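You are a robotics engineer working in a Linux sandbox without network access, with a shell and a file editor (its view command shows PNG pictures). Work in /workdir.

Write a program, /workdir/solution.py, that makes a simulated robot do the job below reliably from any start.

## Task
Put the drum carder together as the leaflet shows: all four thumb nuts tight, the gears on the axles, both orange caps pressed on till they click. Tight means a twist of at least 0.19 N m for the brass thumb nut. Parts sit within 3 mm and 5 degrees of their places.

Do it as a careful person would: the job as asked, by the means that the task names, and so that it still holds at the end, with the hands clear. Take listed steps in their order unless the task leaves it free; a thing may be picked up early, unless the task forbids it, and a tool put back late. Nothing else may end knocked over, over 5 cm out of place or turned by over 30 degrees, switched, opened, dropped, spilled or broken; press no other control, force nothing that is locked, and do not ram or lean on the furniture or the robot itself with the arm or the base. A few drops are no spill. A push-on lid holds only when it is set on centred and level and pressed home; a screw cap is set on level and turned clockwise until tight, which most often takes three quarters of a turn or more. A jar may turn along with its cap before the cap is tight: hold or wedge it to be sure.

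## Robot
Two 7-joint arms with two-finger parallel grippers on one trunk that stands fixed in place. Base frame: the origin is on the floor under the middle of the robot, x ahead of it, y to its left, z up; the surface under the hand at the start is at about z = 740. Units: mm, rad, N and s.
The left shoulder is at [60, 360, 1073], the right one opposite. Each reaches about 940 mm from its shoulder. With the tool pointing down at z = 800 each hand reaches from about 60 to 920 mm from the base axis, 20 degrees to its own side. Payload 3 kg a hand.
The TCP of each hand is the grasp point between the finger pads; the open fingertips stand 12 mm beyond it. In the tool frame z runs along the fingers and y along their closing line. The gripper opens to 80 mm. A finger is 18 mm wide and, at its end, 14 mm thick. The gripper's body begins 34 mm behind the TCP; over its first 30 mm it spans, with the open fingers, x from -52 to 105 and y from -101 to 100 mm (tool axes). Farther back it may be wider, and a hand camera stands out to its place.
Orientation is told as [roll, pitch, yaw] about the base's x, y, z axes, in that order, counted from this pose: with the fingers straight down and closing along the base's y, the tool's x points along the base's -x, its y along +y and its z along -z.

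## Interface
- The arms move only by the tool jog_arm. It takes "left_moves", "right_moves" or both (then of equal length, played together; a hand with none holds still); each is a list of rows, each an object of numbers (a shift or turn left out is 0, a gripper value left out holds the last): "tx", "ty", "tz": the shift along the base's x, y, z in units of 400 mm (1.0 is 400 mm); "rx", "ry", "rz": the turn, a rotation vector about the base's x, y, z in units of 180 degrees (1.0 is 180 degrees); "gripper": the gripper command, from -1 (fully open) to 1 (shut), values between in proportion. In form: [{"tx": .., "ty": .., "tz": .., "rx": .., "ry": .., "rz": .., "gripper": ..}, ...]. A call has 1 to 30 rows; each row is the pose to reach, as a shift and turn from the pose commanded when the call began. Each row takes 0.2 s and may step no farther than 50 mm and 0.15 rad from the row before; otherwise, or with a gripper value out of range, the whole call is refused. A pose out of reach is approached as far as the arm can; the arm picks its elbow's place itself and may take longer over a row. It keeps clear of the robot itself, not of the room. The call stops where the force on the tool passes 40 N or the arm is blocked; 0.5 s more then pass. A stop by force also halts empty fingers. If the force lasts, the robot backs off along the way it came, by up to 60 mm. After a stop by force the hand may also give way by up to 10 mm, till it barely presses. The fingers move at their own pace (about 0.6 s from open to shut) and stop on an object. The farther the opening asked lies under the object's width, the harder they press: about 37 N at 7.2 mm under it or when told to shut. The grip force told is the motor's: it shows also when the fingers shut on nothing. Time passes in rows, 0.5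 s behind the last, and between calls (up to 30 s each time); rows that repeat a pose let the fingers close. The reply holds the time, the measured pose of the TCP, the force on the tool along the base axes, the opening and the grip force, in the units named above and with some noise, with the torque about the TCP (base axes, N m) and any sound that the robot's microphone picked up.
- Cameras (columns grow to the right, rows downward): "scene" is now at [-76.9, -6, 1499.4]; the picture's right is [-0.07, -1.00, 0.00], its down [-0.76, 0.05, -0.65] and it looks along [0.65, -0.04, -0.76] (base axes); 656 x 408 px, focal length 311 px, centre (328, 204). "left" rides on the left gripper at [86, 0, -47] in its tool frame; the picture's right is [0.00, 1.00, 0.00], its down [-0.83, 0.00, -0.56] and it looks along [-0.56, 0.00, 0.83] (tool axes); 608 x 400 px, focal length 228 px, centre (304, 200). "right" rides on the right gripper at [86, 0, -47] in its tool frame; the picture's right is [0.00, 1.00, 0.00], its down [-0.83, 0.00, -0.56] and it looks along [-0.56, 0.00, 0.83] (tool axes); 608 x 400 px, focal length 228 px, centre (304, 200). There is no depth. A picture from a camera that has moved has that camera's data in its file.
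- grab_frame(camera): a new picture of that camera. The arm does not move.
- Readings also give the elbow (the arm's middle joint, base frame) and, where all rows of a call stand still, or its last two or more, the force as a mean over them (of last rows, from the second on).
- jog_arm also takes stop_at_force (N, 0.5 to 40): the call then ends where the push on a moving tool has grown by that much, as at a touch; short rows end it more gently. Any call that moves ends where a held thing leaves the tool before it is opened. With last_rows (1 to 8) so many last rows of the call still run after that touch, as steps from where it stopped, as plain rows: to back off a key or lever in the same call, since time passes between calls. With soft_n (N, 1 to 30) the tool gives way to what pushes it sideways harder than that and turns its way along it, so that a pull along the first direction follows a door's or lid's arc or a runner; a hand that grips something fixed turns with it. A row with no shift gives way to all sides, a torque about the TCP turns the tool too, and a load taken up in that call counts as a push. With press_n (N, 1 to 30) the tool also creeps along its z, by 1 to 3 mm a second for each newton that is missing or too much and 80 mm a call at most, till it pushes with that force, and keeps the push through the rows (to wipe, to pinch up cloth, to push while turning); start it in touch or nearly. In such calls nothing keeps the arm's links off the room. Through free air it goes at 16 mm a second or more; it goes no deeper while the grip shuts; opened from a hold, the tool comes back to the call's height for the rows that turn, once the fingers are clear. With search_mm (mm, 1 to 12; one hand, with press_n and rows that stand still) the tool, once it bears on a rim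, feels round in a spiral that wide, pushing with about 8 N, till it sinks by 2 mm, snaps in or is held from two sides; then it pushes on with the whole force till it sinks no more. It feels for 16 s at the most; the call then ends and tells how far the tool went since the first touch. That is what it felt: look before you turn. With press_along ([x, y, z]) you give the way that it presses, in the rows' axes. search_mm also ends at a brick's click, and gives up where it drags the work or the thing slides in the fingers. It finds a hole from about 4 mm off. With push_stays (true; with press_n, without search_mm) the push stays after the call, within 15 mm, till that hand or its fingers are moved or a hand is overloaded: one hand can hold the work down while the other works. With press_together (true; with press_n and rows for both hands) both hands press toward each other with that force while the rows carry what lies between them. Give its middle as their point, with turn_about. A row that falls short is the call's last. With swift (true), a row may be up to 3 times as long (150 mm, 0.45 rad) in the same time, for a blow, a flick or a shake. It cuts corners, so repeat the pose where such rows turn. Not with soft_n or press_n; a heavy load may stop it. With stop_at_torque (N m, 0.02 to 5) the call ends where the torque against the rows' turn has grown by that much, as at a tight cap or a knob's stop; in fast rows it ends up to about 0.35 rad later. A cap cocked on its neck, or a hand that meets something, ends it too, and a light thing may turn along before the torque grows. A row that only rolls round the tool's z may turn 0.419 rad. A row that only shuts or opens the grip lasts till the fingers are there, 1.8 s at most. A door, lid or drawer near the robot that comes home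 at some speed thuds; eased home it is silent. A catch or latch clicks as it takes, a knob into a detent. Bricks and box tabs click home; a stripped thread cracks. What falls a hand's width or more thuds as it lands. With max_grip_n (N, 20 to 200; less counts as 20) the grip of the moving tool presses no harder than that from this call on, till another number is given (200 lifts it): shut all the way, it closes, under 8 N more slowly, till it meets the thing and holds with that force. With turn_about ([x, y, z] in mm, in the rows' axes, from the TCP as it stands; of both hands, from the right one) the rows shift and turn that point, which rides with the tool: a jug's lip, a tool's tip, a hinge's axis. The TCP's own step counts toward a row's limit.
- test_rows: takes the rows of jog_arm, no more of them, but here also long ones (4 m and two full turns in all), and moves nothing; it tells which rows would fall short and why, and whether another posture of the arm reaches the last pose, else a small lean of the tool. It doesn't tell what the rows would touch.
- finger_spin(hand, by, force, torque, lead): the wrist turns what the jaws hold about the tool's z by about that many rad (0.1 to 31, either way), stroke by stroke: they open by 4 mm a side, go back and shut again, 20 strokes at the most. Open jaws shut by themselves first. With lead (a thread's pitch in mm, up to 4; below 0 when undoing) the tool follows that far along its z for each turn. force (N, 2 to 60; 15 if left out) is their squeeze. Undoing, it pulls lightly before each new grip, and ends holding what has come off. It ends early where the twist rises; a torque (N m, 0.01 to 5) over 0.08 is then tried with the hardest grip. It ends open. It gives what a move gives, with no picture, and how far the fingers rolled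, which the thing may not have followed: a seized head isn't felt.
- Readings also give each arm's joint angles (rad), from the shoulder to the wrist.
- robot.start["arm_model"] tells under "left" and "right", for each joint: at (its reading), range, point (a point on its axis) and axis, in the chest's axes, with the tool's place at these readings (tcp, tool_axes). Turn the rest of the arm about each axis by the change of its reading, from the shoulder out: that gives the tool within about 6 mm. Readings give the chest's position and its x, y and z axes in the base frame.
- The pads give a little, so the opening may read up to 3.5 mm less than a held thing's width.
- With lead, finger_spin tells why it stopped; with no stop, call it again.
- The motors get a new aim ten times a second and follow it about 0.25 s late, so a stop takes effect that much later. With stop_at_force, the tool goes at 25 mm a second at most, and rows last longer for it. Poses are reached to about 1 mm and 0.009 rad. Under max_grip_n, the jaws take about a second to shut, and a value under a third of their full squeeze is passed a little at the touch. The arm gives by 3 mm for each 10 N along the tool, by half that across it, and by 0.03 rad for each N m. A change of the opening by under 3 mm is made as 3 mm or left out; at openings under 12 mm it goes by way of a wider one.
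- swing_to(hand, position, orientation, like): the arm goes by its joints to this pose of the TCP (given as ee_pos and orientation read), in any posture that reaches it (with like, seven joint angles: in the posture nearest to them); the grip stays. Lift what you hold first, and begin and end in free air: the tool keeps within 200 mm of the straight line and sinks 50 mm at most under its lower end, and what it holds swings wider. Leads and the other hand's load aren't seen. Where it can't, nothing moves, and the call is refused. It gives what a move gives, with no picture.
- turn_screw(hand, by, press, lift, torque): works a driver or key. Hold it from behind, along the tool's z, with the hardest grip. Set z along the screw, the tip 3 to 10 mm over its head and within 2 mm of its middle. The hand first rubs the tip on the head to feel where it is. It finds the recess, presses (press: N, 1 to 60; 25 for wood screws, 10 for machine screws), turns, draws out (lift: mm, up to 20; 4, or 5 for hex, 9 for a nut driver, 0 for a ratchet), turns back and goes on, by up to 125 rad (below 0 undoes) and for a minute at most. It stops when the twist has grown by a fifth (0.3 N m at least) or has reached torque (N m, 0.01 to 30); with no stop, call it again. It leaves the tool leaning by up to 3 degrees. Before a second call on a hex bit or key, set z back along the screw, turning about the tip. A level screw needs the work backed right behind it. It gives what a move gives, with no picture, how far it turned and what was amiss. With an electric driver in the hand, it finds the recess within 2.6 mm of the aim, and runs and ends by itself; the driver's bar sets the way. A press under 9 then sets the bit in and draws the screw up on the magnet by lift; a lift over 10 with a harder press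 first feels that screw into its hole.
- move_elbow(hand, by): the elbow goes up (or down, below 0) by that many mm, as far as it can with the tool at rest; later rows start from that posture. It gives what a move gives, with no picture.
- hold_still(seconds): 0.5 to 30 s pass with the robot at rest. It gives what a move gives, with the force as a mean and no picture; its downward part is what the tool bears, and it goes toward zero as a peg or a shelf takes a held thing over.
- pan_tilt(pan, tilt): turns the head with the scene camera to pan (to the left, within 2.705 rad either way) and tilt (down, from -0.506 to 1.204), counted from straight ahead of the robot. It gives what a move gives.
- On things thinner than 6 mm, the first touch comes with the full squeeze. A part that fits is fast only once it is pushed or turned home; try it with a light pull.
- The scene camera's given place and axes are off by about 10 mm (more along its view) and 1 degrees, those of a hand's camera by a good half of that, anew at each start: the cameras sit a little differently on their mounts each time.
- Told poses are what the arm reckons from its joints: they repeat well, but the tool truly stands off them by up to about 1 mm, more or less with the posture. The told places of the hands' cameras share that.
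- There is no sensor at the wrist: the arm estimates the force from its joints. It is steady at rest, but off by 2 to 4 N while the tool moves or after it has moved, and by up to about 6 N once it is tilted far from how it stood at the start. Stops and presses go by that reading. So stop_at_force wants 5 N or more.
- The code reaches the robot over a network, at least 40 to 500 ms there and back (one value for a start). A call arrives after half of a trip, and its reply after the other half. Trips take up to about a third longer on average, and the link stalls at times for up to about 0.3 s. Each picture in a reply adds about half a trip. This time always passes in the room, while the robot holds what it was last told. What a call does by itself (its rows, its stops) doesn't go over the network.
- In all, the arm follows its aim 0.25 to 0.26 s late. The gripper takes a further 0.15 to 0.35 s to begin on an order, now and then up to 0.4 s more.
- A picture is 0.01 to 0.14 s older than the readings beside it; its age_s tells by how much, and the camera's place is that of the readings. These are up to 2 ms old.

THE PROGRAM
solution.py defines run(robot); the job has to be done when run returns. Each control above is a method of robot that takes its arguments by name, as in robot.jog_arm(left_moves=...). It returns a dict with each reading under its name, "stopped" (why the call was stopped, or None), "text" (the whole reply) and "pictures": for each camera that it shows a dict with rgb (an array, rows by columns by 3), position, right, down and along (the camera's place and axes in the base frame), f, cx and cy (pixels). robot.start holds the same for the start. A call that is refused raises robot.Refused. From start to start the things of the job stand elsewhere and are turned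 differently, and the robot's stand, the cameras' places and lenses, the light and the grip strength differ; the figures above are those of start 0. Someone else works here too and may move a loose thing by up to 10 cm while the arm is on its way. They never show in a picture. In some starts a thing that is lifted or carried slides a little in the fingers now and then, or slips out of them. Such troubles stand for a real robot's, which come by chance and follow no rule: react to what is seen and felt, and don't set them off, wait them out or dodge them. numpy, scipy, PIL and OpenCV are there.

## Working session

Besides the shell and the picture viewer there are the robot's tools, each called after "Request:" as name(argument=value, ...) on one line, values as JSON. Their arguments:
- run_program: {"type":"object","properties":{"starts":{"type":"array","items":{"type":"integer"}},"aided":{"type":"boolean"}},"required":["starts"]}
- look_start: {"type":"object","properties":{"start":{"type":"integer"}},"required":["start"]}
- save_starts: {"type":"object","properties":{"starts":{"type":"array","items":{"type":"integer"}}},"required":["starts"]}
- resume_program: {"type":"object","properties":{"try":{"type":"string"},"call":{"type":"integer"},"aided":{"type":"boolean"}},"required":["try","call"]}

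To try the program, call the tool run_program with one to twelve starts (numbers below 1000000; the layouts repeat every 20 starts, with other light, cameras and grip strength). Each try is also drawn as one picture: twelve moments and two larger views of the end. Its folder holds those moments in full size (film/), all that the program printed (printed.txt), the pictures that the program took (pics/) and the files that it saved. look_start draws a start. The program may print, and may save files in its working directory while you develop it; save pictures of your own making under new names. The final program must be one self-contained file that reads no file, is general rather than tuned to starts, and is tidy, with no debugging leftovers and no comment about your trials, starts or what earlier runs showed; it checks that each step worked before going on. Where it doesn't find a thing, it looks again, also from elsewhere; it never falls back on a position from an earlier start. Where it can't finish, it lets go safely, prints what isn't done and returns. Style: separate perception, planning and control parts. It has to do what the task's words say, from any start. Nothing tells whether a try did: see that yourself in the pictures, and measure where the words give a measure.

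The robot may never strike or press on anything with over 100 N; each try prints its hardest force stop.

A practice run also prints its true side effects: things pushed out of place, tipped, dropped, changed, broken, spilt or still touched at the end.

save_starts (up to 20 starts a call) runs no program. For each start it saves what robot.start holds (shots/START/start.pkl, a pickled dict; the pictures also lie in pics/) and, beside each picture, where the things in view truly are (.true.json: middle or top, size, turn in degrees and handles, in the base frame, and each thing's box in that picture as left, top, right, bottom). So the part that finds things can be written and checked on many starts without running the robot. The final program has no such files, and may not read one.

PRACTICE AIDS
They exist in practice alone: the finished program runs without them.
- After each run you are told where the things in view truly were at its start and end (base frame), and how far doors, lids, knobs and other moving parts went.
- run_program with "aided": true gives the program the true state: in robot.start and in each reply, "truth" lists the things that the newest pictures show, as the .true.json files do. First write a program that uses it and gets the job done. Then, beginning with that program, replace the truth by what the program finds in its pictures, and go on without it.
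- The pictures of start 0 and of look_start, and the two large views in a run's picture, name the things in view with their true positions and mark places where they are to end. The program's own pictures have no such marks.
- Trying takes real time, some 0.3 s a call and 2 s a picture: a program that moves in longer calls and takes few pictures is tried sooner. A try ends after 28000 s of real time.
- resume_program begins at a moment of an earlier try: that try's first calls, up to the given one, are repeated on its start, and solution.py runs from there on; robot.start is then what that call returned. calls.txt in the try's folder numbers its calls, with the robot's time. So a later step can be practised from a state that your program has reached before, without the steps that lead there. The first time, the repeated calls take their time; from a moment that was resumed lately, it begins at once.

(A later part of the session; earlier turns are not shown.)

```bash
cd /workdir; cat dev/src/j_job.py
```

```text
# =====================================================================================
# The job, in the leaflet's order
# =====================================================================================

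SEATED_MM = 2.5
PATIENCE_S = 3300.0


class Job:
    def __init__(self, robot):
        self.scene = Scene()
        self.skills = Skills(Link(robot), self.scene)
        self.planner = Planner(self.scene, {side: arm.reach for side, arm in self.skills.arms.items()})
        self.searches = 0

    def get_bearings(self):
        """Calibrates both cameras and finds the kit, looking from new places till that has worked."""
        views, calibrated = {side: [] for side in MIRROR}, set()
        for offset in ((0, 0, 0), (60, 0, 30), (-20, 50, 60)):
            for side in ("right", "left"):
                views[side] += self.skills.survey(side, offset)
                if side not in calibrated and calibrate(self.skills.arms[side].camera, views[side]):
                    calibrated.add(side)
            both = views["left"] + views["right"]
            if len(calibrated) == 2 and (self.scene.board is not None or self.scene.find_board(both)):
                self.scene.take_stock(both)
                if self.scene.carder is not None:
                    return
        raise Setback("the kit is not made out")

    def find_again(self, part):
        """Looks for a lost part about the place where it was last, then all over the table."""
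        if part.last_seen is not None:
            views = self.skills.look_over(part.last_seen)
            if views and self.scene.search([part], views, part.last_seen[:2] + np.array([[-200], [200]]), thorough=True):
                return
        self.searches += 1
        offset = (40 * (self.searches % 3 - 1), 30 * (-1) ** self.searches, 0)
        views = self.skills.survey("right", offset) + self.skills.survey("left", offset)
        self.scene.follow_carder(views)
        if not self.scene.search([part], views, thorough=True):
            raise Setback(f"a {part.kind.name} is not found")

    def deliver(self, arm, put, half_on=False):
        """Gets the load on to a seat or, failing that, down on the board. Returns the goal that it came to."""
        part = arm.load.part
        for attempt in range(7):
            try:
                if put and (half_on or self.skills.size_up(arm, put)):
                    self.skills.put_on(arm, put, half_on)
                    return put.goal
            except Setback:
                if arm.load is None:
                    raise
                self.planner.failures.append((arm.side, put.goal.pose() @ arm.load.hold.tool))
            seats = self.planner.seat_goals(part.kind) if put and put.goal.seat and attempt < 3 else []
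            half_on, put = False, (self.planner.placing(arm.side, part, arm.load.hold, seats)
                                   or self.planner.placing(arm.side, part, arm.load.hold, self.planner.spare_goals(part)))
        raise Setback(f"the {part.kind.name} can't be put down")

    def carry_out(self, plan, lifted=True):
        arm, part = self.skills.take_over(plan.side), plan.pick.part
        half_on = self.scene.half_on(part)
        try:
            self.skills.take(arm, plan.pick, plan.hold)
        except Setback:
            if part.pose is not None and part.kind.alike(part.pose, plan.pick.pose):
                self.planner.failures.append((plan.side, plan.pick.pose @ plan.hold.tool))
            raise
        if lifted:
            if half_on:
                self.skills.draw_off(arm, half_on[0])
            self.skills.lift(arm)
        goal = self.deliver(arm, plan.put, half_on=not lifted)
        self.skills.inspect(arm, part, goal)
        if not part.kind.thread:
            self.note_if_seated(part)

    def make_room_for(self, nut):
        """Moves a nut away from the carder while a hand still gets at it."""
        plan, _ = self.planner.relay(nut)
        if plan:
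            self.carry_out(plan)

    def note_if_seated(self, part):
        seat, out = self.scene.half_on(part) or (None, np.inf)
        if out < SEATED_MM:
            self.scene.mount(part, seat)

    def screw_down(self, part, seat):
        found = self.planner.spinning(seat)
        if found is None:
            raise Setback("no hand can turn the nut")
        side, tool = found
        arm = self.skills.take_over(side)
        try:
            self.skills.tighten(arm, part, seat, tool)
        except Setback:
            self.planner.failures.append(found)
            raise
        part.pose = self.scene.carder @ shift(*seat)
        self.skills.inspect(arm, part, Goal(self.scene.carder, shift(*seat), NUT.entry, seat=seat))
        self.note_if_seated(part)

    def advance(self, kind):
        """Does the next thing that the parts of a kind need."""
        for part in self.scene.loose(kind):
            if part.pose is None:
                return self.find_again(part)
        for part in self.scene.loose(kind):
            seat, out = self.scene.half_on(part) or (None, None)
            if seat and kind.thread and out < kind.thread + 3.5:
                return self.screw_down(part, seat)
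            if seat and out < SEATED_MM and kind is not CAP:
                return self.scene.mount(part, seat)
            plan = seat and self.planner.homing(part, seat, out)
            if plan:
                return self.carry_out(plan, lifted=False)
        plan = self.planner.next_move(self.scene.loose(kind))
        if plan:
            return self.carry_out(plan)
        for part in self.scene.loose(kind):
            part.pose, part.last_seen = None, part.pose[:3, 3]
        raise Setback(f"no way is found to take the {kind.name}")

    def persist(self, step, wanting, tries):
        """Repeats a step while something is wanting. Returns the last setback, if there was one."""
        trouble = None
        for _ in range(tries):
            if wanting() and self.skills.link.state["time"] > PATIENCE_S:
                raise trouble or Setback("the job takes too long")
            try:
                if wanting():
                    step()
            except Setback as setback:
                trouble = setback
                if any(arm.load for arm in self.skills.arms.values()):
                    raise
        return trouble

    def assemble(self):
        self.get_bearings()
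        for nut in self.scene.loose(NUT):
            self.persist(lambda: self.make_room_for(nut),
                         lambda: nut.pose is not None and hemmed_in(nut.pose, Obstacles(self.scene, foreseen=True)), 2)
        for kind in STEPS:
            trouble = self.persist(lambda: self.advance(kind), lambda: self.scene.loose(kind), 8 + 4 * len(kind.seats))
            if self.scene.loose(kind):
                raise trouble or Setback(f"the {kind.name} does not stay in its seat")

    def clear_hands(self):
        """Sets down what a hand still holds, right where it is, and parks both."""
        for arm in self.skills.arms.values():
            with contextlib.suppress(Setback):
                if arm.load:
                    arm.move(raised(arm.aim, TABLE_Z - arm.aim[2, 3]), step=5, stop_at_force=TOUCH_N)
                    self.skills.let_go(arm)
            with contextlib.suppress(Setback):
                self.skills.park(arm)


def run(robot):
    job = Job(robot)
    try:
        job.assemble()
    except Setback as setback:
        print(f"Stopped: {setback}.")
    finally:
        job.clear_hands()
    missing = [part.kind.name for part in job.scene.parts if not part.seat]
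    print("Not on the carder: " + ", ".join(missing) + "." if missing else "The drum carder is put together.")
```

```bash
cd /workdir; cat dev/src/e_scene.py
```

```text
# =====================================================================================
# Perception: what stands where
# =====================================================================================

TABLE_Z = 740.0
WORK_AREA = np.array([[220.0, -520.0], [900.0, 560.0]])
SURE, CERTAIN = 0.5, 0.68


@dataclass(eq=False)
class Part:
    kind: Kind
    pose: np.ndarray = None     # in the base frame; None while it is lost or held
    seat: tuple = None          # its place in the carder, once it is on
    last_seen: np.ndarray = None


def squared(T):
    """The pose with the axis that stands most nearly upright set quite upright."""
    k = np.argmax(np.abs(T[2, :3]))
    return aligned(T, np.eye(3)[k], np.sign(T[2, k]) * EZ)


def nearest_views(views, shape, T, most=8):
    points = apply(T, shape.points[thinned(len(shape.points), 40)])
    showing = [view for view in views if view.shows(points).mean() > 0.2]
    return sorted(showing, key=lambda view: np.linalg.norm(view.eye - points.mean(0)))[:most]


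def unlike(kind, matches, most):
    """The poses of the best matches, leaving out each that is like a better one."""
    chosen = []
    for _, T in sorted(matches, key=lambda match: -match[0]):
        if len(chosen) < most and not any(kind.alike(T, other) for other in chosen):
            chosen.append(T)
    return chosen


class Scene:
    """The board, the carder as far as it is built, and the loose parts."""

    def __init__(self):
        self.board, self.base, self.assembly = None, Part(BASE), BASE.shape
        self.parts = [Part(kind) for kind in STEPS for _ in kind.seats]

    @property
    def carder(self):
        return self.base.pose

    @property
    def mounted(self):
        return [part for part in self.parts if part.seat]

    def loose(self, kind):
        return [part for part in self.parts if part.kind is kind and not part.seat]

    def free_seats(self, kind):
        return [seat for seat in kind.seats if not any(part.kind is kind and part.seat == seat for part in self.parts)]

    def mount(self, part, seat):
        part.seat = seat
        part.pose = self.carder @ shift(*seat)
        self.assembly = Shape.joined([(BASE.shape, np.zeros(3))] + [(p.kind.shape, np.array(p.seat)) for p in self.mounted])

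    def half_on(self, part):
        """The free seat on which a loose part has made a start and how far out it stands, or None."""
        kind = part.kind
        for seat in self.free_seats(kind) if part.pose is not None and not part.seat else ():
            out = (apply(inverse(self.carder), part.pose[:3, 3]) - seat) @ kind.way
            there = self.carder @ pose(seat + out * np.array(kind.way))
            if -4 < out < kind.entry - 2 and any(kind.alike(there @ T, part.pose, 4, 10) for T in [np.eye(4), *kind.turns]):
                return seat, out
        return None

    def move_carder(self, T):
        for part in [part for part in self.parts if part.seat or self.half_on(part)]:
            part.pose = T @ inverse(self.carder) @ part.pose
        self.base.pose = T

    def fixtures(self):
        return [(BOARD, self.board), (TABLE, self.board), (LEAFLET, self.board @ LEAFLET_ON_BOARD), (RACKS, self.board)]

    def things(self, *without):
        """Shapes and poses of the parts. To leave out the base is to leave out the whole carder."""
        without = list(without) + (self.mounted if self.base in without else [])
        return [(p.kind.shape, p.pose) for p in [self.base] + self.parts if p.pose is not None and p not in without]

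    def screens(self, *without):
        """All that can hide a thing from a camera."""
        return self.things(*without) + self.fixtures()

    def floating(self, part, T):
        """How far a part at this pose is from all that could bear it."""
        return min(shape.distance(apply(inverse(P) @ T, part.kind.shape.points)).min() for shape, P in self.screens(part))

    def ground_under(self, shape, T):
        """The height of the board if the shape lies wholly over it, else that of the table."""
        over_board = BOARD.distance(apply(inverse(self.board) @ T, shape.points) * [1, 1, 0] - EZ) < 0
        return self.board[2, 3] - (0 if over_board.all() else BOARD_THICKNESS)

    def on_even_ground(self, shape, T):
        """Whether there is no rack and no edge of the board under the shape."""
        points = apply(inverse(self.board) @ T, shape.points) * [1, 1, 0]
        over_board = BOARD.distance(points - EZ) < 0
        return over_board.all() == over_board.any() and RACKS.distance(points + EZ).min() > 0

    def rate(self, shape, fit, views, others):
        """How far a fit can be trusted: right ones come near 1, wrong ones stay under SURE."""
        if fit.count < 25:
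            return 0.0
        return fit.score * min(1.0, 0.4 + 1.2 * colour_match(shape, fit.pose, views, others))

    def settle(self, part, start, views, slack=(6, 6, 3, 12, 12, 10)):
        """The pose near start at which a loose part fits the pictures best, and its rating."""
        shape, others = part.kind.shape, self.screens(part)
        views = nearest_views(views, shape, start)
        fit = fit_edges(shape, start, views, self.things(part), slack, (6, 4, 2))
        level = squared(fit.pose)
        if gap(level, fit.pose)[1] < (12 if self.on_even_ground(shape, fit.pose) and part.kind.leanings else 4):
            fit = fit_edges(shape, level, views, others, (3, 3, 1, 0.1, 0.1, 5), (3, 2))
        return fit.pose, self.rate(shape, fit, views, others) - 0.03 * np.clip(self.floating(part, fit.pose) - 3, 0, 5)

    def volume(self, part, shape, views, area, heights):
        return Volume(views, np.r_[area[0] - shape.radius, min(heights)], np.r_[area[1] + shape.radius, max(heights)],
                      {solid.colour for solid in shape.solids} - {None}, self.things(part))

    def guesses(self, part, shape, rests, views, area, most):
        """Likely poses of a shape in an area, out of the given poses of rest."""
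        volume = self.volume(part, shape, views, area, np.concatenate([apply(rest, shape.points)[:, 2] for rest in rests]))
        return unlike(part.kind, [match for rest in rests for match in volume.matches(shape, rest, most)], most)

    def likely_poses(self, part, views, area, most):
        """Poses in which a part may lie flat on the table or the board, in a rack or in a seat."""
        kind, top = part.kind, self.board[2, 3]
        rests = [moved(rest, EZ * ground) for rest in kind.resting_poses() for ground in (top - BOARD_THICKNESS, top)]
        rests += [pose(EZ * (top + rack[2, 3])) for rack in kind.racks[:1]]
        seats = [self.carder @ shift(*seat) for seat in self.free_seats(kind) if self.mounted]
        return self.guesses(part, kind.shape, rests, views, area, most) + seats

    def odd_poses(self, part, views, area):
        """Poses in which a part may lie tilted, or on top of other things."""
        shape, ground = part.kind.shape, self.board[2, 3] - BOARD_THICKNESS
        matches = self.volume(part, shape, views, area, (ground, ground + 150)).tumbles(shape, ground)
        flips = [shift(*shape.centre) @ flip @ shift(*-shape.centre) for flip in HALF_TURNS]
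        poses = [(-k, T @ flip) for k, T in enumerate(unlike(part.kind, matches, 8)) for flip in [np.eye(4)] + flips]
        return unlike(part.kind, poses, 24)

    def search(self, parts, views, area=WORK_AREA, least=SURE, thorough=False):
        """Looks for lost parts of one kind all over an area. Sets the poses of those that are found."""
        first, kind, lost = parts[0], parts[0].kind, list(parts)
        fits = [self.settle(first, T, views) for T in self.likely_poses(first, views, area, 6 + 6 * len(parts))]
        if thorough:
            fits += [self.settle(first, T, views) for T in self.odd_poses(first, views, area)]
        for T, rating in sorted(fits, key=lambda fit: -fit[1]):
            centre = apply(T, kind.shape.centre)
            if lost and rating > least and all(shape.distance(apply(inverse(P), centre)) > 2 for shape, P in self.things()):
                lost.pop().pose = kind.nearest(T, self.board)
        return not lost

    def find_board(self, views):
        """Finds the board by way of a part in its rack, and confirms it by the board's own outline."""
        for kind in (GUARD, BASE, LARGE_DRUM, WHITE_GEAR):
            part, rack = Part(kind), kind.racks[0]
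            rest = shift(z=TABLE_Z + BOARD_THICKNESS + rack[2, 3])
            for guess in self.guesses(part, kind.shape, [rest], views, WORK_AREA, 3):
                anchor = fit_edges(kind.shape, guess, views, slack=(6, 6, 6, 0.1, 0.1, 10), reaches=(6, 4, 2))
                fit = fit_edges(BOARD, anchor.pose @ inverse(rack), views, slack=(8, 8, 2, 0.02, 0.02, 2), reaches=(10, 6, 3, 2))
                if anchor.score > SURE and fit.score > SURE:
                    self.board = fit.pose
                    return True
        return False

    def take_stock(self, views):
        """Finds the parts that are still lost, in their racks or elsewhere. Returns whether all are known."""
        kinds = {kind: [p for p in [self.base] + self.parts if p.kind is kind and p.pose is None] for kind in [BASE] + STEPS}
        racked = [(part, self.board @ rack) for kind, parts in kinds.items() for part, rack in zip(parts, kind.racks)
                  if len(parts) == len(kind.racks)]
        for part, T in racked:
            part.pose = T
        for part, T in racked:
            found, rating = self.settle(part, T, views, (3, 3, 1, 0.1, 0.1, 2))
            part.pose = found if rating > SURE else None
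        lost = [[part for part in parts if part.pose is None] for parts in kinds.values()]
        return all([self.search(parts, views) for parts in lost if parts])

    def follow_carder(self, views):
        """Measures the carder's pose anew, and searches about if it was moved. Returns whether it is known."""
        others = self.screens(self.base)

        def best_fit(starts):
            levelled = [shift(*T[:2, 3], self.board[2, 3] + BASE.racks[0][2, 3]) @ turn(EZ, heading(T[:3, 0])) for T in starts]
            return max((fit_edges(self.assembly, T, views, others, (6, 6, 1, 0.1, 0.1, 4), (6, 3, 2)) for T in levelled),
                       key=lambda fit: fit.score * (fit.count > 100))

        fit = best_fit([self.carder])
        if fit.score < CERTAIN:
            area = self.carder[:2, 3] + np.array([[-130], [130]])
            fit = best_fit([fit.pose] + self.guesses(self.base, self.assembly, [shift(z=self.carder[2, 3])], views, area, 5))
        if fit.score > SURE and fit.count > 100:
            self.move_carder(fit.pose)
        return fit.score > SURE and fit.count > 100

    def axle_shift(self, seat, views):
        """How far beside a seat the tip of its axle lies, as a drum has some play in its bearings."""
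        axle = np.array([seat[0], 0, AXLE_Z])
        parts = [part for part in self.mounted if part.seat[::2] == seat[::2]]
        shape = Shape.joined([(part.kind.shape, part.seat - axle) for part in parts])
        fit = fit_edges(shape, self.carder @ pose(axle), views, self.screens(*parts), (0.7, 1.5, 0.3, 0.05, 0.01, 0.7),
                        (3, 2), axes=self.carder[:3, :3])
        return apply(inverse(self.carder) @ fit.pose, AXLE_TIP * EY)[0] - seat[0] if fit.score > SURE else 0.0

    def trace(self, part, starts, views):
        """The pose, near one of the starts on the way to its seat, at which a part fits best, and its rating."""
        shape, way, others = part.kind.shape, np.abs(part.kind.way), self.screens(part)
        slack = np.r_[1.2 + 3 * way, 1.5 + 20 * way * (part.kind is BLACK_GEAR)]
        fits = [fit_edges(shape, T, views, others, slack, (4, 3, 2), axes=self.carder[:3, :3]) for T in starts]
        return max(((fit.pose, self.rate(shape, fit, views, others)) for fit in fits), key=lambda found: found[1])

    def follow(self, part, views):
        """Measures a loose part's pose anew, and searches about if it was moved. Returns whether it is known."""
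        before = part.pose
        found, rating = self.trace(part, [before], views) if self.half_on(part) else self.settle(part, before, views)
        part.pose, part.last_seen = None, before[:3, 3]
        if rating < CERTAIN:
            self.search([part], views, before[:2, 3] + np.array([[-130], [130]]), max(SURE, rating + 0.08))
        if part.pose is not None or rating > SURE:
            part.pose = part.kind.nearest(found if part.pose is None else part.pose, before)
        return part.pose is not None


def slide_in_hand(kind, expected, earlier, views):
    """How a held part has slid since an earlier picture, as a motion in the tool frame, or None if it has not.

    Between the pads a part can only sink and pivot. It has slid if each pose fits its own pictures clearly better."""
    down = unit(sum(-view.tool[2, :3] * [1, 0, 1] for view in [earlier] + views))
    axes, pinch, sway = np.column_stack([np.cross(EY, down), EY, down]), 5 * EZ, min(2.5, kind.shape.radius / 12)
    earlier, views = [earlier.from_hand()], [view.from_hand() for view in views]

    def fitted(start, pictures, across=0.01, along=0.01, degrees=0.01, reaches=(2,)):
        fit = fit_edges(kind.shape, start, pictures, slack=(across, 0.05, along, 0.05, degrees, 0.05),
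                        reaches=reaches, axes=axes, pivot=pinch)
        return Fit(fit.pose, fit.score * (fit.count >= 15 * len(pictures)), fit.count, fit.spread)

    then = fitted(expected, earlier, 1, 1, 1.5, (4, 2))
    now, unmoved = fitted(then.pose, views, 0.4, 2, sway, (4, 3, 2)), fitted(then.pose, views)
    for depths, pivots in (((0, 2, 4, 6, 9, 12), range(-15, 16, 5)), ((0, 4, 8), range(-90, 91, 9))):
        if now.score < max(SURE, then.score - 0.1):
            slides = {(depth, degrees): pose(pinch + depth * down) @ turn(EY, degrees) @ pose(-pinch)
                      for depth in depths for degrees in pivots}
            fits = {size: fitted(slide @ then.pose, views[-1:], 0.4, 2, sway, (3, 2)) for size, slide in slides.items()}
            best = max(fits, key=lambda size: fits[size].score - 0.004 * size[0] - 0.012 * abs(size[1]) ** 0.7 / sway)
            now = max(now, fitted(fits[best].pose, views, 0.2, 2, sway), key=lambda fit: fit.score)
    gain, loss = now.score - unmoved.score, then.score - fitted(now.pose, earlier).score
    slid = now.score > SURE and gain > 0.1 and gain + loss > 0.25
    return kind.nearest(now.pose, then.pose) @ inverse(then.pose) if slid else None
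```

```bash
cd /workdir; cat dev/src/g_planner.py
```

```text
# =====================================================================================
# Planning: which hand takes which part, how it holds it, and which way it goes
# =====================================================================================

MIRROR = {"left": 1, "right": -1}
PARKED = {side: downward((360, 395 * sign, 1120)) for side, sign in MIRROR.items()}
STEEPEST_LEAN = 62.0
LET_GO_GAP = 4.0
LEAST_ROOM = 0.9
ANOTHER_RELAY = 7.0             # the cost of a place from which a part can't go straight to its seat
PUSHING_ROOM = 32.0             # how much nearer the wrists must be free to come when a cap is pushed on
BACKSTOP_OPENING, BACKSTOP_Y, BACKSTOP_PLACES = 56.0, 50.7, (-12, 0, 12)
SPIN_HEIGHT, SPIN_OPENING, SPIN_SWING = 13.0, 38.0, 69.0
SPARE_SPOTS = list(itertools.product(range(-245, 250, 35), range(-250, -90, 30)))
ELBOW_ROOM = Shape([Rod(2, 108, (45, 150))], grain=100.0)
FRAME_BUILT = Shape.joined([(kind.shape, np.array(seat)) for kind in STEPS[:STEPS.index(NUT) + 1] for seat in kind.seats])


def other(side):
    return "right" if side == "left" else "left"


def backed(T, distance):
    """The tool drawn back along its own axis."""
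    return T @ shift(z=-distance)


def raised(T, height):
    return moved(T, EZ * height)


class Obstacles:
    """What a hand and its load have to keep clear of."""
    FAR = 30.0

    def __init__(self, scene, *without, racks=True, foreseen=False):
        """With foreseen, the carder counts as built up to its nuts."""
        *slabs, the_racks = scene.fixtures()
        things = scene.things(*without) + [the_racks] * racks + [(FRAME_BUILT, scene.carder)] * foreseen
        self.cloud = np.vstack([apply(T, shape.points) for shape, T in things])
        self.slabs = [(shape, inverse(T)) for shape, T in slabs]

    def room_from_things(self, shape, T):
        local = apply(inverse(T), self.cloud)
        near = local[((local > shape.low - self.FAR) & (local < shape.high + self.FAR)).all(1)]
        return min(self.FAR, shape.distance(near).min()) if len(near) else self.FAR

    def room(self, shape, T):
        """A light touch on the board or the table does no harm, so these count 2 mm farther off."""
        *grounds, leaflet = (slab.distance(apply(back @ T, shape.points)).min() for slab, back in self.slabs)
        return min(self.room_from_things(shape, T), leaflet, min(grounds) + 2 * (min(grounds) > LEAST_ROOM))

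    def room_for_hand(self, poses, width, load=None, enough=-np.inf):
        """The least room along the poses. The palm, being far from the TCP, counts a little thicker."""
        least = self.FAR
        for T in poses:
            least = min(least, self.room(finger_shape(round(width)), T), self.room(PALM, T) - 2.5,
                        self.room(load[0], T @ load[1]) if load else least)
            if least < enough:
                break
        return least


def wrists(tools):
    return backed(np.asarray(tools), 210)[..., :3, 3]


def hands_apart(A, B, spare=0):
    """Whether the wrists behind two tools keep the distance that the robot asks for, with some to spare."""
    return np.linalg.norm(wrists(A) - wrists(B), axis=-1) > 221 + spare


def route(reach, start, end, obstacles, width, load, other_tool):
    """Legs from start to end (up, across and down), as low as is safe, or None."""
    near = gap(start, end)[0] < 110 and gap(start, end)[1] < 25
    lowest, last_room = min(start[2, 3], end[2, 3]), np.clip(obstacles.room_for_hand([end], width, load) - 1, -1.5, 1)
    for height, detour in sorted(itertools.product(range(0, 330, 30), (0, 90, 180)), key=sum):
        a, b = (T if T[2, 3] >= lowest + height else reach.drawn_in(raised(T, lowest + height - T[2, 3])) for T in (start, end))
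        across = reach.sweep(a, b)
        if detour:
            bulge = np.sin(np.pi * np.arange(1, len(across) + 1) / len(across))
            across = [moved(T, detour * k * unit((reach.shoulder - T[:3, 3]) * [1, 0, 0])) for T, k in zip(across, bulge)]
        across = [reach.drawn_in(T) for T in across[:-1]] + [b]
        margin = 7 if near else 16
        if (np.isfinite(reach.strain(across[:-1] + [end])).all() and hands_apart(across, other_tool).all()
                and obstacles.room_for_hand([a] + paced(a, across, 20, 0.1), width, load, margin) >= margin
                and obstacles.room_for_hand(paced(b, [end], 15), width, load, last_room) >= last_room):
            return [[a], across, [end]]
    return None


def outlooks(reach, T, obstacles, width, load=None, heights=(35, 75, 120)):
    """Up to three poses about T, with the same orientation, that are safe to look from."""
    toward_camera, aside = (unit(T[:3, k] * [1, 1, 0]) for k in (0, 1))
    found = []
    for offsets in ([45 * aside, 30 * aside - 35 * toward_camera], [-45 * aside, -30 * aside - 35 * toward_camera],
                    [35 * toward_camera, -40 * toward_camera]):
        for height, offset in itertools.product(heights, offsets):
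            place = reach.drawn_in(moved(T, offset + height * EZ))
            if np.isfinite(reach.strain(place)) and obstacles.room_for_hand([place], width, load) >= 12:
                found.append(place)
                break
    return found


def viewpoints(reach, point, obstacles):
    """Poses from which a hand's camera sees the table about a point from several sides."""
    found = []
    for turned in (-110, -55, 0, 55, 110):
        yaw = heading(point - reach.shoulder) + turned
        for height in (170, 220, 270):
            place = reach.drawn_in(downward(np.r_[point[:2], TABLE_Z + height] - 60 * turn(EZ, yaw)[:3, 0], yaw))
            if np.isfinite(reach.strain(place)) and obstacles.room_for_hand([place], 80) >= 25:
                found.append(place)
                break
    return found


@dataclass(eq=False)
class Hold:
    """The tool's pose in a part's frame."""
    tool: np.ndarray
    width: float
    cost: float = 0.0


@functools.lru_cache(None)
def holds_of(kind, awkward=False):
    """The ways to hold a kind of part. The awkward ones use its odd pinches and the corners of the pads as well."""
    pinches = [*kind.pinches] + [(*pinch[:3], pinch[3] + 1) for pinch in kind.odd_pinches if awkward]
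    contacts = [(0, 3), (0, 8.5)] + ([(-5.5, 8.5), (5.5, 8.5)] if awkward else [(0, 6)])
    holds = []
    for point, closing, width, drawback in pinches:
        square = unit(np.cross(closing, EY if abs(closing[1]) < 0.5 else EX))
        for degrees, (across, depth), y in itertools.product(range(0, 360, 10 if awkward else 5), contacts, (closing, -closing)):
            z = apply(turn(closing, degrees), square)
            if closing is kind.axis and angle(z, -np.array(point)) > 1:
                continue
            tool = pose(point, np.column_stack([np.cross(y, z), y, z])) @ shift(-across, 0, -depth)
            points = apply(inverse(tool), kind.shape.points)
            if PALM.distance(points).min() > 2 and finger_shape(round(width + 1)).distance(points).min() > 0:
                holds.append(Hold(tool, width, drawback + (depth - 3 + 2 * abs(across)) / 15))
    return holds


@dataclass(eq=False)
class Goal:
    """Where a part is to be put: a seat in the carder, or a spot on the board."""
    frame: np.ndarray           # the carder's or the board's pose
    place: np.ndarray           # the part's pose in that frame
    entry: float                # how far from there it first meets anything
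    way: tuple = UP
    seat: tuple = None
    early: float = 0.0
    backed_up: bool = False     # whether the other hand has to stand behind the carder
    cost: float = 0.0

    @property
    def outward(self):
        return self.frame[:3, :3] @ self.way

    def pose(self, out=0.0):
        """The part's pose in the base frame while it is still so far out."""
        return moved(self.frame @ self.place, out * self.outward)


@dataclass(eq=False)
class Pick:
    part: Part
    pose: np.ndarray
    opening: float


@dataclass(eq=False)
class Put:
    goal: Goal
    short: float                # how far before the goal the fingers have to let go
    backstop: float = None      # where along the carder the other hand stands behind it


@dataclass(eq=False)
class Plan:
    side: str
    hold: Hold
    pick: Pick
    put: Put


def hold_for_pushing(hold, part, spun, goal):
    """A hold on a part that is half on. A tilted part jams unless it is pushed at the end that lags."""
    tool, place = inverse(part.pose) @ spun @ hold.tool, goal.place[:3, :3]
    lag = (place - squared(goal.place)[:3, :3]) @ tool[:3, 3] @ goal.way
    return Hold(tool, hold.width, hold.cost - lag)


def hemmed_in(T, around):
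    """Whether a hand from above finds no room at a nut."""
    return not any(around.room_for_hand([downward(T[:3, 3] + 15 * EZ, yaw)], 42) > 5 for yaw in range(0, 360, 15))


def backstop_pose(carder, x, distance=0.0):
    return carder @ downward((x, BACKSTOP_Y + distance, 76), -90)


def crowding(room):
    return 1.5 * (max(0.0, 4.5 - room) / 3.5) ** 2 if room >= LEAST_ROOM else np.inf


def cheapest(own, tables, examiners, allowance=0.25, patience=2500):
    """The row, with a column out of each table, at which the costs add up to the least.

    The tables hold lower bounds. Examining a cell tells its further cost and a result, and is done
    only for cells that promise to gain more than the allowance. Returns the row and the results."""
    tables, results = [table + allowance for table in tables], [{} for _ in tables]
    totals = own + sum(table.min(1) for table in tables)
    for spent in range(2 * patience):
        row = totals.argmin()
        if not np.isfinite(totals[row]):
            break
        cells = [(row, table[row].argmin()) for table in tables]
        unknown = [k for k, cell in enumerate(cells) if cell not in results[k]]
        if not unknown:
            return row, [known[cell] for known, cell in zip(results, cells)]
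        k = unknown[0]
        extra, results[k][cells[k]] = examiners[k](*cells[k])
        tables[k][cells[k]] += extra - allowance - 20 * spent / patience
        totals[row] = own[row] + sum(table[row].min() for table in tables)
    return None, None


class Planner:
    def __init__(self, scene, reaches):
        self.scene, self.reaches, self.failures = scene, reaches, []

    def seat_goals(self, kind):
        """The free seats for a kind of part, each way round that it fits."""
        return [Goal(self.scene.carder, T, kind.entry - kind.thread, kind.way, seat, kind.early, kind is CAP,
                     min(2.0, (gap(np.eye(4), kind.nearest(way_round, np.eye(4)))[1] / 60) ** 2))
                for seat in self.scene.free_seats(kind) for way_round in [np.eye(4), *kind.turns]
                for T in kind.spun(pose(np.array(seat) + kind.thread * np.array(kind.way)) @ way_round)]

    def free_spots(self, kind, stance, spots, around, most):
        """Poses on the board, well apart, in which a part can stand in a stance. Earlier spots go first."""
        board, chosen = self.scene.board, []
        for T in (shift(*spot) @ stance for spot in spots):
            if (len(chosen) < most and all(gap(T, P)[0] > 65 for P in chosen)
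                    and around.room_from_things(kind.shape, board @ T) > 18 and self.scene.on_even_ground(kind.shape, board @ T)
                    and not (kind is NUT and hemmed_in(board @ T, around))):
                chosen.append(T)
        return chosen

    def spare_goals(self, part):
        """Places where a part can be set down, to be taken anew: its racks, and free spots on the board."""
        kind, board = part.kind, self.scene.board
        parts, around = Obstacles(self.scene, part, racks=False), Obstacles(self.scene, part, foreseen=kind is NUT)
        holds, seats = holds_of(kind)[::5], self.seat_goals(kind)
        puts = {side: self.put_efforts(side, holds, seats).min(1) for side in self.reaches}

        def cramp(spot):
            return 1 - np.clip(around.room_from_things(ELBOW_ROOM, board @ shift(*spot)) / 60, -1, 0.5)

        def remoteness(spot):
            return min(np.linalg.norm((board @ shift(*spot))[:3, 3] - reach.shoulder) for reach in self.reaches.values()) / 200

        def onward_cost(T):
            sources = [(part, P) for P in kind.spun(board @ T)[::6]]
            return min(ANOTHER_RELAY, *((self.pick_efforts(side, holds, sources).min(1) + puts[side]).min() for side in self.reaches))

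        spots = sorted(SPARE_SPOTS, key=lambda spot: cramp(spot) + remoteness(spot))
        places = [(onward_cost(T), T) for T in kind.racks if parts.room_from_things(kind.shape, board @ T) > 5]
        for side in kind.stances:
            yaws = [0] if kind.axis is not None and abs(kind.axis @ side) > 0.9 else range(0, 360, 45)
            places += [(cramp(T[:2, 3]) + (onward_cost(T) if side is DOWN else ANOTHER_RELAY + 3), T) for yaw in yaws
                       for T in self.free_spots(kind, turn(EZ, yaw) @ kind.standing(side), spots, around, 24 // len(yaws))]
        return [Goal(board, T, 10, early=4, cost=cost) for cost, place in places for T in kind.spun(place)[::2]
                if part.pose is None or not kind.alike(board @ place, part.pose)]

    def effort(self, side, tools, offsets):
        """What it costs an arm to stand at each of the poses and to move off by the offsets."""
        lean, cant = np.degrees(np.arccos(np.clip([-tools[..., 2, 2], tools[..., 2, 1]], -1, 1)))
        cost = np.where(lean < STEEPEST_LEAN, (lean / 45) ** 2 + np.abs(cant - 90) / 15, np.inf)
        from_parked = np.linalg.norm((wrists(tools) - wrists(PARKED[other(side)]))[..., :2], axis=-1)
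        cost += np.clip((290 - from_parked) / 20, 0, 3)
        off, fair = tools.copy(), np.isfinite(cost)
        off[..., :3, 3] += offsets
        cost[fair] += sum(self.reaches[side].strain(T[fair]) for T in (tools, off)) / 2
        for failed_side, failed in self.failures:
            if failed_side == side:
                cost += 1.0 * (np.abs((tools - failed) * [1, 1, 1, 0.02]).max((-1, -2)) < 0.4)
        return cost

    def pick_efforts(self, side, holds, sources):
        tools = np.array([T for _, T in sources]) @ np.array([hold.tool for hold in holds])[:, None]
        half_span = np.array([hold.width for hold in holds])[:, None] / 2 + 18
        tip = tools[..., 2, 3] + 12 * tools[..., 2, 2] - 9 * np.abs(tools[..., 2, 0]) - half_span * np.abs(tools[..., 2, 1])
        ground = np.array([self.scene.ground_under(part.kind.shape, T) for part, T in sources])
        return np.where(tip > ground + LEAST_ROOM, self.effort(side, tools, 60 * EZ), np.inf)

    def backstops(self, side):
        """The places at which the other hand can stand behind the carder, with its poses there."""
        poses = {x: backstop_pose(self.scene.carder, x) for x in BACKSTOP_PLACES}
        return {x: T for x, T in poses.items() if np.isfinite(self.reaches[other(side)].strain([T, raised(T, 50)])).all()}

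    def put_efforts(self, side, holds, goals):
        tools = np.array([hold.tool for hold in holds])[:, None]
        cost = self.effort(side, np.array([goal.pose() for goal in goals]) @ tools,
                           np.array([goal.outward * (goal.entry + 10) for goal in goals]))
        if goals[0].backed_up:
            seated, backstops = np.array([goal.pose() for goal in goals]) @ tools, self.backstops(side).values()
            cost[~np.any([hands_apart(seated, T, PUSHING_ROOM) for T in backstops] + [cost < 0], 0)] = np.inf
            crossing = (self.reaches[side].shoulder - self.reaches[other(side)].shoulder) @ -goals[0].outward
            cost += np.clip(crossing / 50, 0, 5)
        return cost + [goal.cost for goal in goals]

    def examine_pick(self, part, part_pose, hold, lifted):
        tool, options = part_pose @ hold.tool, []
        for finger_gap, drawback in ((8, 0.0), (4.5, 0.5)):
            opening = min(80.0, hold.width + 2 * finger_gap)
            room = self.obstacles().room_for_hand([backed(tool, d) for d in (0, 10, 25, 50)], opening, enough=LEAST_ROOM)
            options.append((drawback + crowding(room), opening))
            if room > 4.5:
                break
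        cost, opening = min(options)
        if lifted and np.isfinite(cost):
            cost += 0 if self.obstacles(part).room_for_hand([raised(tool, d) for d in (12, 30, 60)], hold.width) > LEAST_ROOM else np.inf
        return cost, Pick(part, part_pose, opening)

    def examine_put(self, side, part, goal, hold):
        around = self.obstacles(part, foreseen=part.kind is NUT and goal.seat is None)
        places = sorted(self.backstops(side).items(), key=lambda item: abs(item[0] - goal.place[0, 3])) if goal.backed_up else []
        for short in np.arange(0, goal.early + 1, 2.0):
            tool = goal.pose(short) @ hold.tool
            backstop = next((x for x, T in places if hands_apart(tool, T, PUSHING_ROOM)), None)
            if backstop is not None or not goal.backed_up:
                room = around.room_for_hand([backed(tool, d) for d in (0, 10, 25, 50)], hold.width + 2 * LET_GO_GAP, enough=LEAST_ROOM)
                if room >= (LEAST_ROOM if short + 2 > goal.early else 2.0):
                    way_in = [goal.pose(d) @ hold.tool for d in np.linspace(short, goal.entry + 12, 6)]
                    way_down = [raised(way_in[-1], d) for d in (0, 15, 30, 50, 75)]
                    load = (part.kind.shape, inverse(hold.tool)) if goal.seat and goal.entry == part.kind.entry else None
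                    room = min(room, around.room_for_hand(way_in, hold.width, enough=LEAST_ROOM),
                               around.room_for_hand(way_down, hold.width, load, enough=LEAST_ROOM))
                    return short / 15 + crowding(room), Put(goal, short, backstop)
        return np.inf, None

    def transfer(self, parts, goals, lifted=True, awkward=False):
        """The cheapest plan that takes one of the parts to one of the goals, or None."""
        if not parts or not goals:
            return None
        self.obstacles = functools.lru_cache(None)(functools.partial(Obstacles, self.scene))
        kind, holds = parts[0].kind, holds_of(parts[0].kind, awkward)
        sources = [(part, T) for part in parts for T in (kind.spun(part.pose) if lifted else [part.pose])]
        if not lifted:
            holds = [hold_for_pushing(hold, parts[0], T, goals[0]) for hold in holds for T in kind.spun(parts[0].pose)]
        rows, picks, puts = [], [], []
        for side in self.reaches:
            efforts = self.pick_efforts(side, holds, sources)
            fair = np.flatnonzero(np.isfinite(efforts.min(1)))
            if len(fair):
                rows += [(side, holds[k]) for k in fair]
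                picks.append(efforts[fair])
                puts.append(self.put_efforts(side, [holds[k] for k in fair], goals))
        if not rows:
            return None
        row, found = cheapest(np.array([hold.cost for _, hold in rows]), [np.vstack(picks), np.vstack(puts)],
                              [lambda row, k: self.examine_pick(*sources[k], rows[row][1], lifted),
                               lambda row, k: self.examine_put(rows[row][0], parts[0], goals[k], rows[row][1])])
        return found and Plan(*rows[row], *found)

    def homing(self, part, seat, out):
        """A plan that takes a part that is already half on and pushes it the rest of the way, or None."""
        kind = part.kind
        place = pose(np.array(seat) + kind.thread * np.array(kind.way), (inverse(self.scene.carder) @ part.pose)[:3, :3])
        goals = [Goal(self.scene.carder, place, out - kind.thread - 12, kind.way, seat, backed_up=kind is CAP)]
        return (self.transfer([part], goals, lifted=False, awkward=kind is RAIL)
                or self.transfer([part], goals, lifted=False, awkward=True))

    def leads_on(self, part, goal):
        """Whether a part could be taken from a spare goal straight to a seat."""
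        now, part.pose = part.pose, goal.pose()
        plan = self.transfer([part], self.seat_goals(part.kind))
        part.pose = now
        return plan is not None

    def relay(self, part):
        """A plan that sets a part down where it is easier to take, or None, and whether it leads on."""
        goals, awkward = self.spare_goals(part), False
        for _ in range(4):
            plan = None if awkward else self.transfer([part], goals)
            if plan is None:
                plan, awkward = self.transfer([part], goals, awkward=True), True
            if plan is None or plan.put.goal.cost >= ANOTHER_RELAY:
                break
            if self.leads_on(part, plan.put.goal):
                return plan, True
            for goal in goals:
                if part.kind.alike(goal.place, plan.put.goal.place):
                    goal.cost = ANOTHER_RELAY + 1
        return plan, False

    def next_move(self, parts):
        """The best plan for one of the parts of a kind: to a seat if it can, else to a better place. Or None."""
        kind = parts[0].kind
        level = [part for part in parts if kind.racks or angle(part.pose[:3, 2], EZ) < 6]
        plan, last_resort = self.transfer(level, self.seat_goals(kind)), None
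        for part in parts:
            if plan is None:
                relay, leads_on = self.relay(part)
                plan, last_resort = relay if leads_on else None, last_resort or relay
        return plan or self.transfer(level, self.seat_goals(kind), awkward=True) or last_resort

    def placing(self, side, part, hold, goals):
        """The cheapest way to put a part that is already held on one of the goals, or None."""
        if not goals:
            return None
        self.obstacles = functools.lru_cache(None)(functools.partial(Obstacles, self.scene))
        _, found = cheapest(np.zeros(1), [self.put_efforts(side, [hold], goals)],
                            [lambda _, k: self.examine_put(side, part, goals[k], hold)])
        return found and found[0]

    def spinning(self, seat):
        """The hand and the pose with which to screw down the nut at a seat, or None."""
        around = Obstacles(self.scene, *[part for part in self.scene.loose(NUT) if self.scene.half_on(part)])
        options, swings = [], np.linspace(-1, 1, 7) * (SPIN_SWING + 6)
        for side, lean, yaw in itertools.product(self.reaches, range(4), range(0, 360, 15)):
            upright = self.scene.carder @ downward(seat + SPIN_HEIGHT * EZ, yaw)
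            toward_shoulder = unit(np.cross(EZ, self.reaches[side].shoulder - upright[:3, 3]))
            tool = twisted(upright, np.r_[0, 0, 0, np.radians(lean) * toward_shoulder])
            stroke = np.array([tool @ turn(EZ, more) for more in swings])
            cost = self.effort(side, stroke, 50 * EZ).mean() + 0.5 * lean
            if np.isfinite(cost) and np.abs(np.diff(self.reaches[side].posture(stroke)[2])).max() < 1:
                options.append((cost + crowding(around.room_for_hand(stroke, SPIN_OPENING - 5)), side, tool))
        cost, side, tool = min(options, key=lambda option: option[0], default=(np.inf, None, None))
        return (side, tool) if np.isfinite(cost) else None
```

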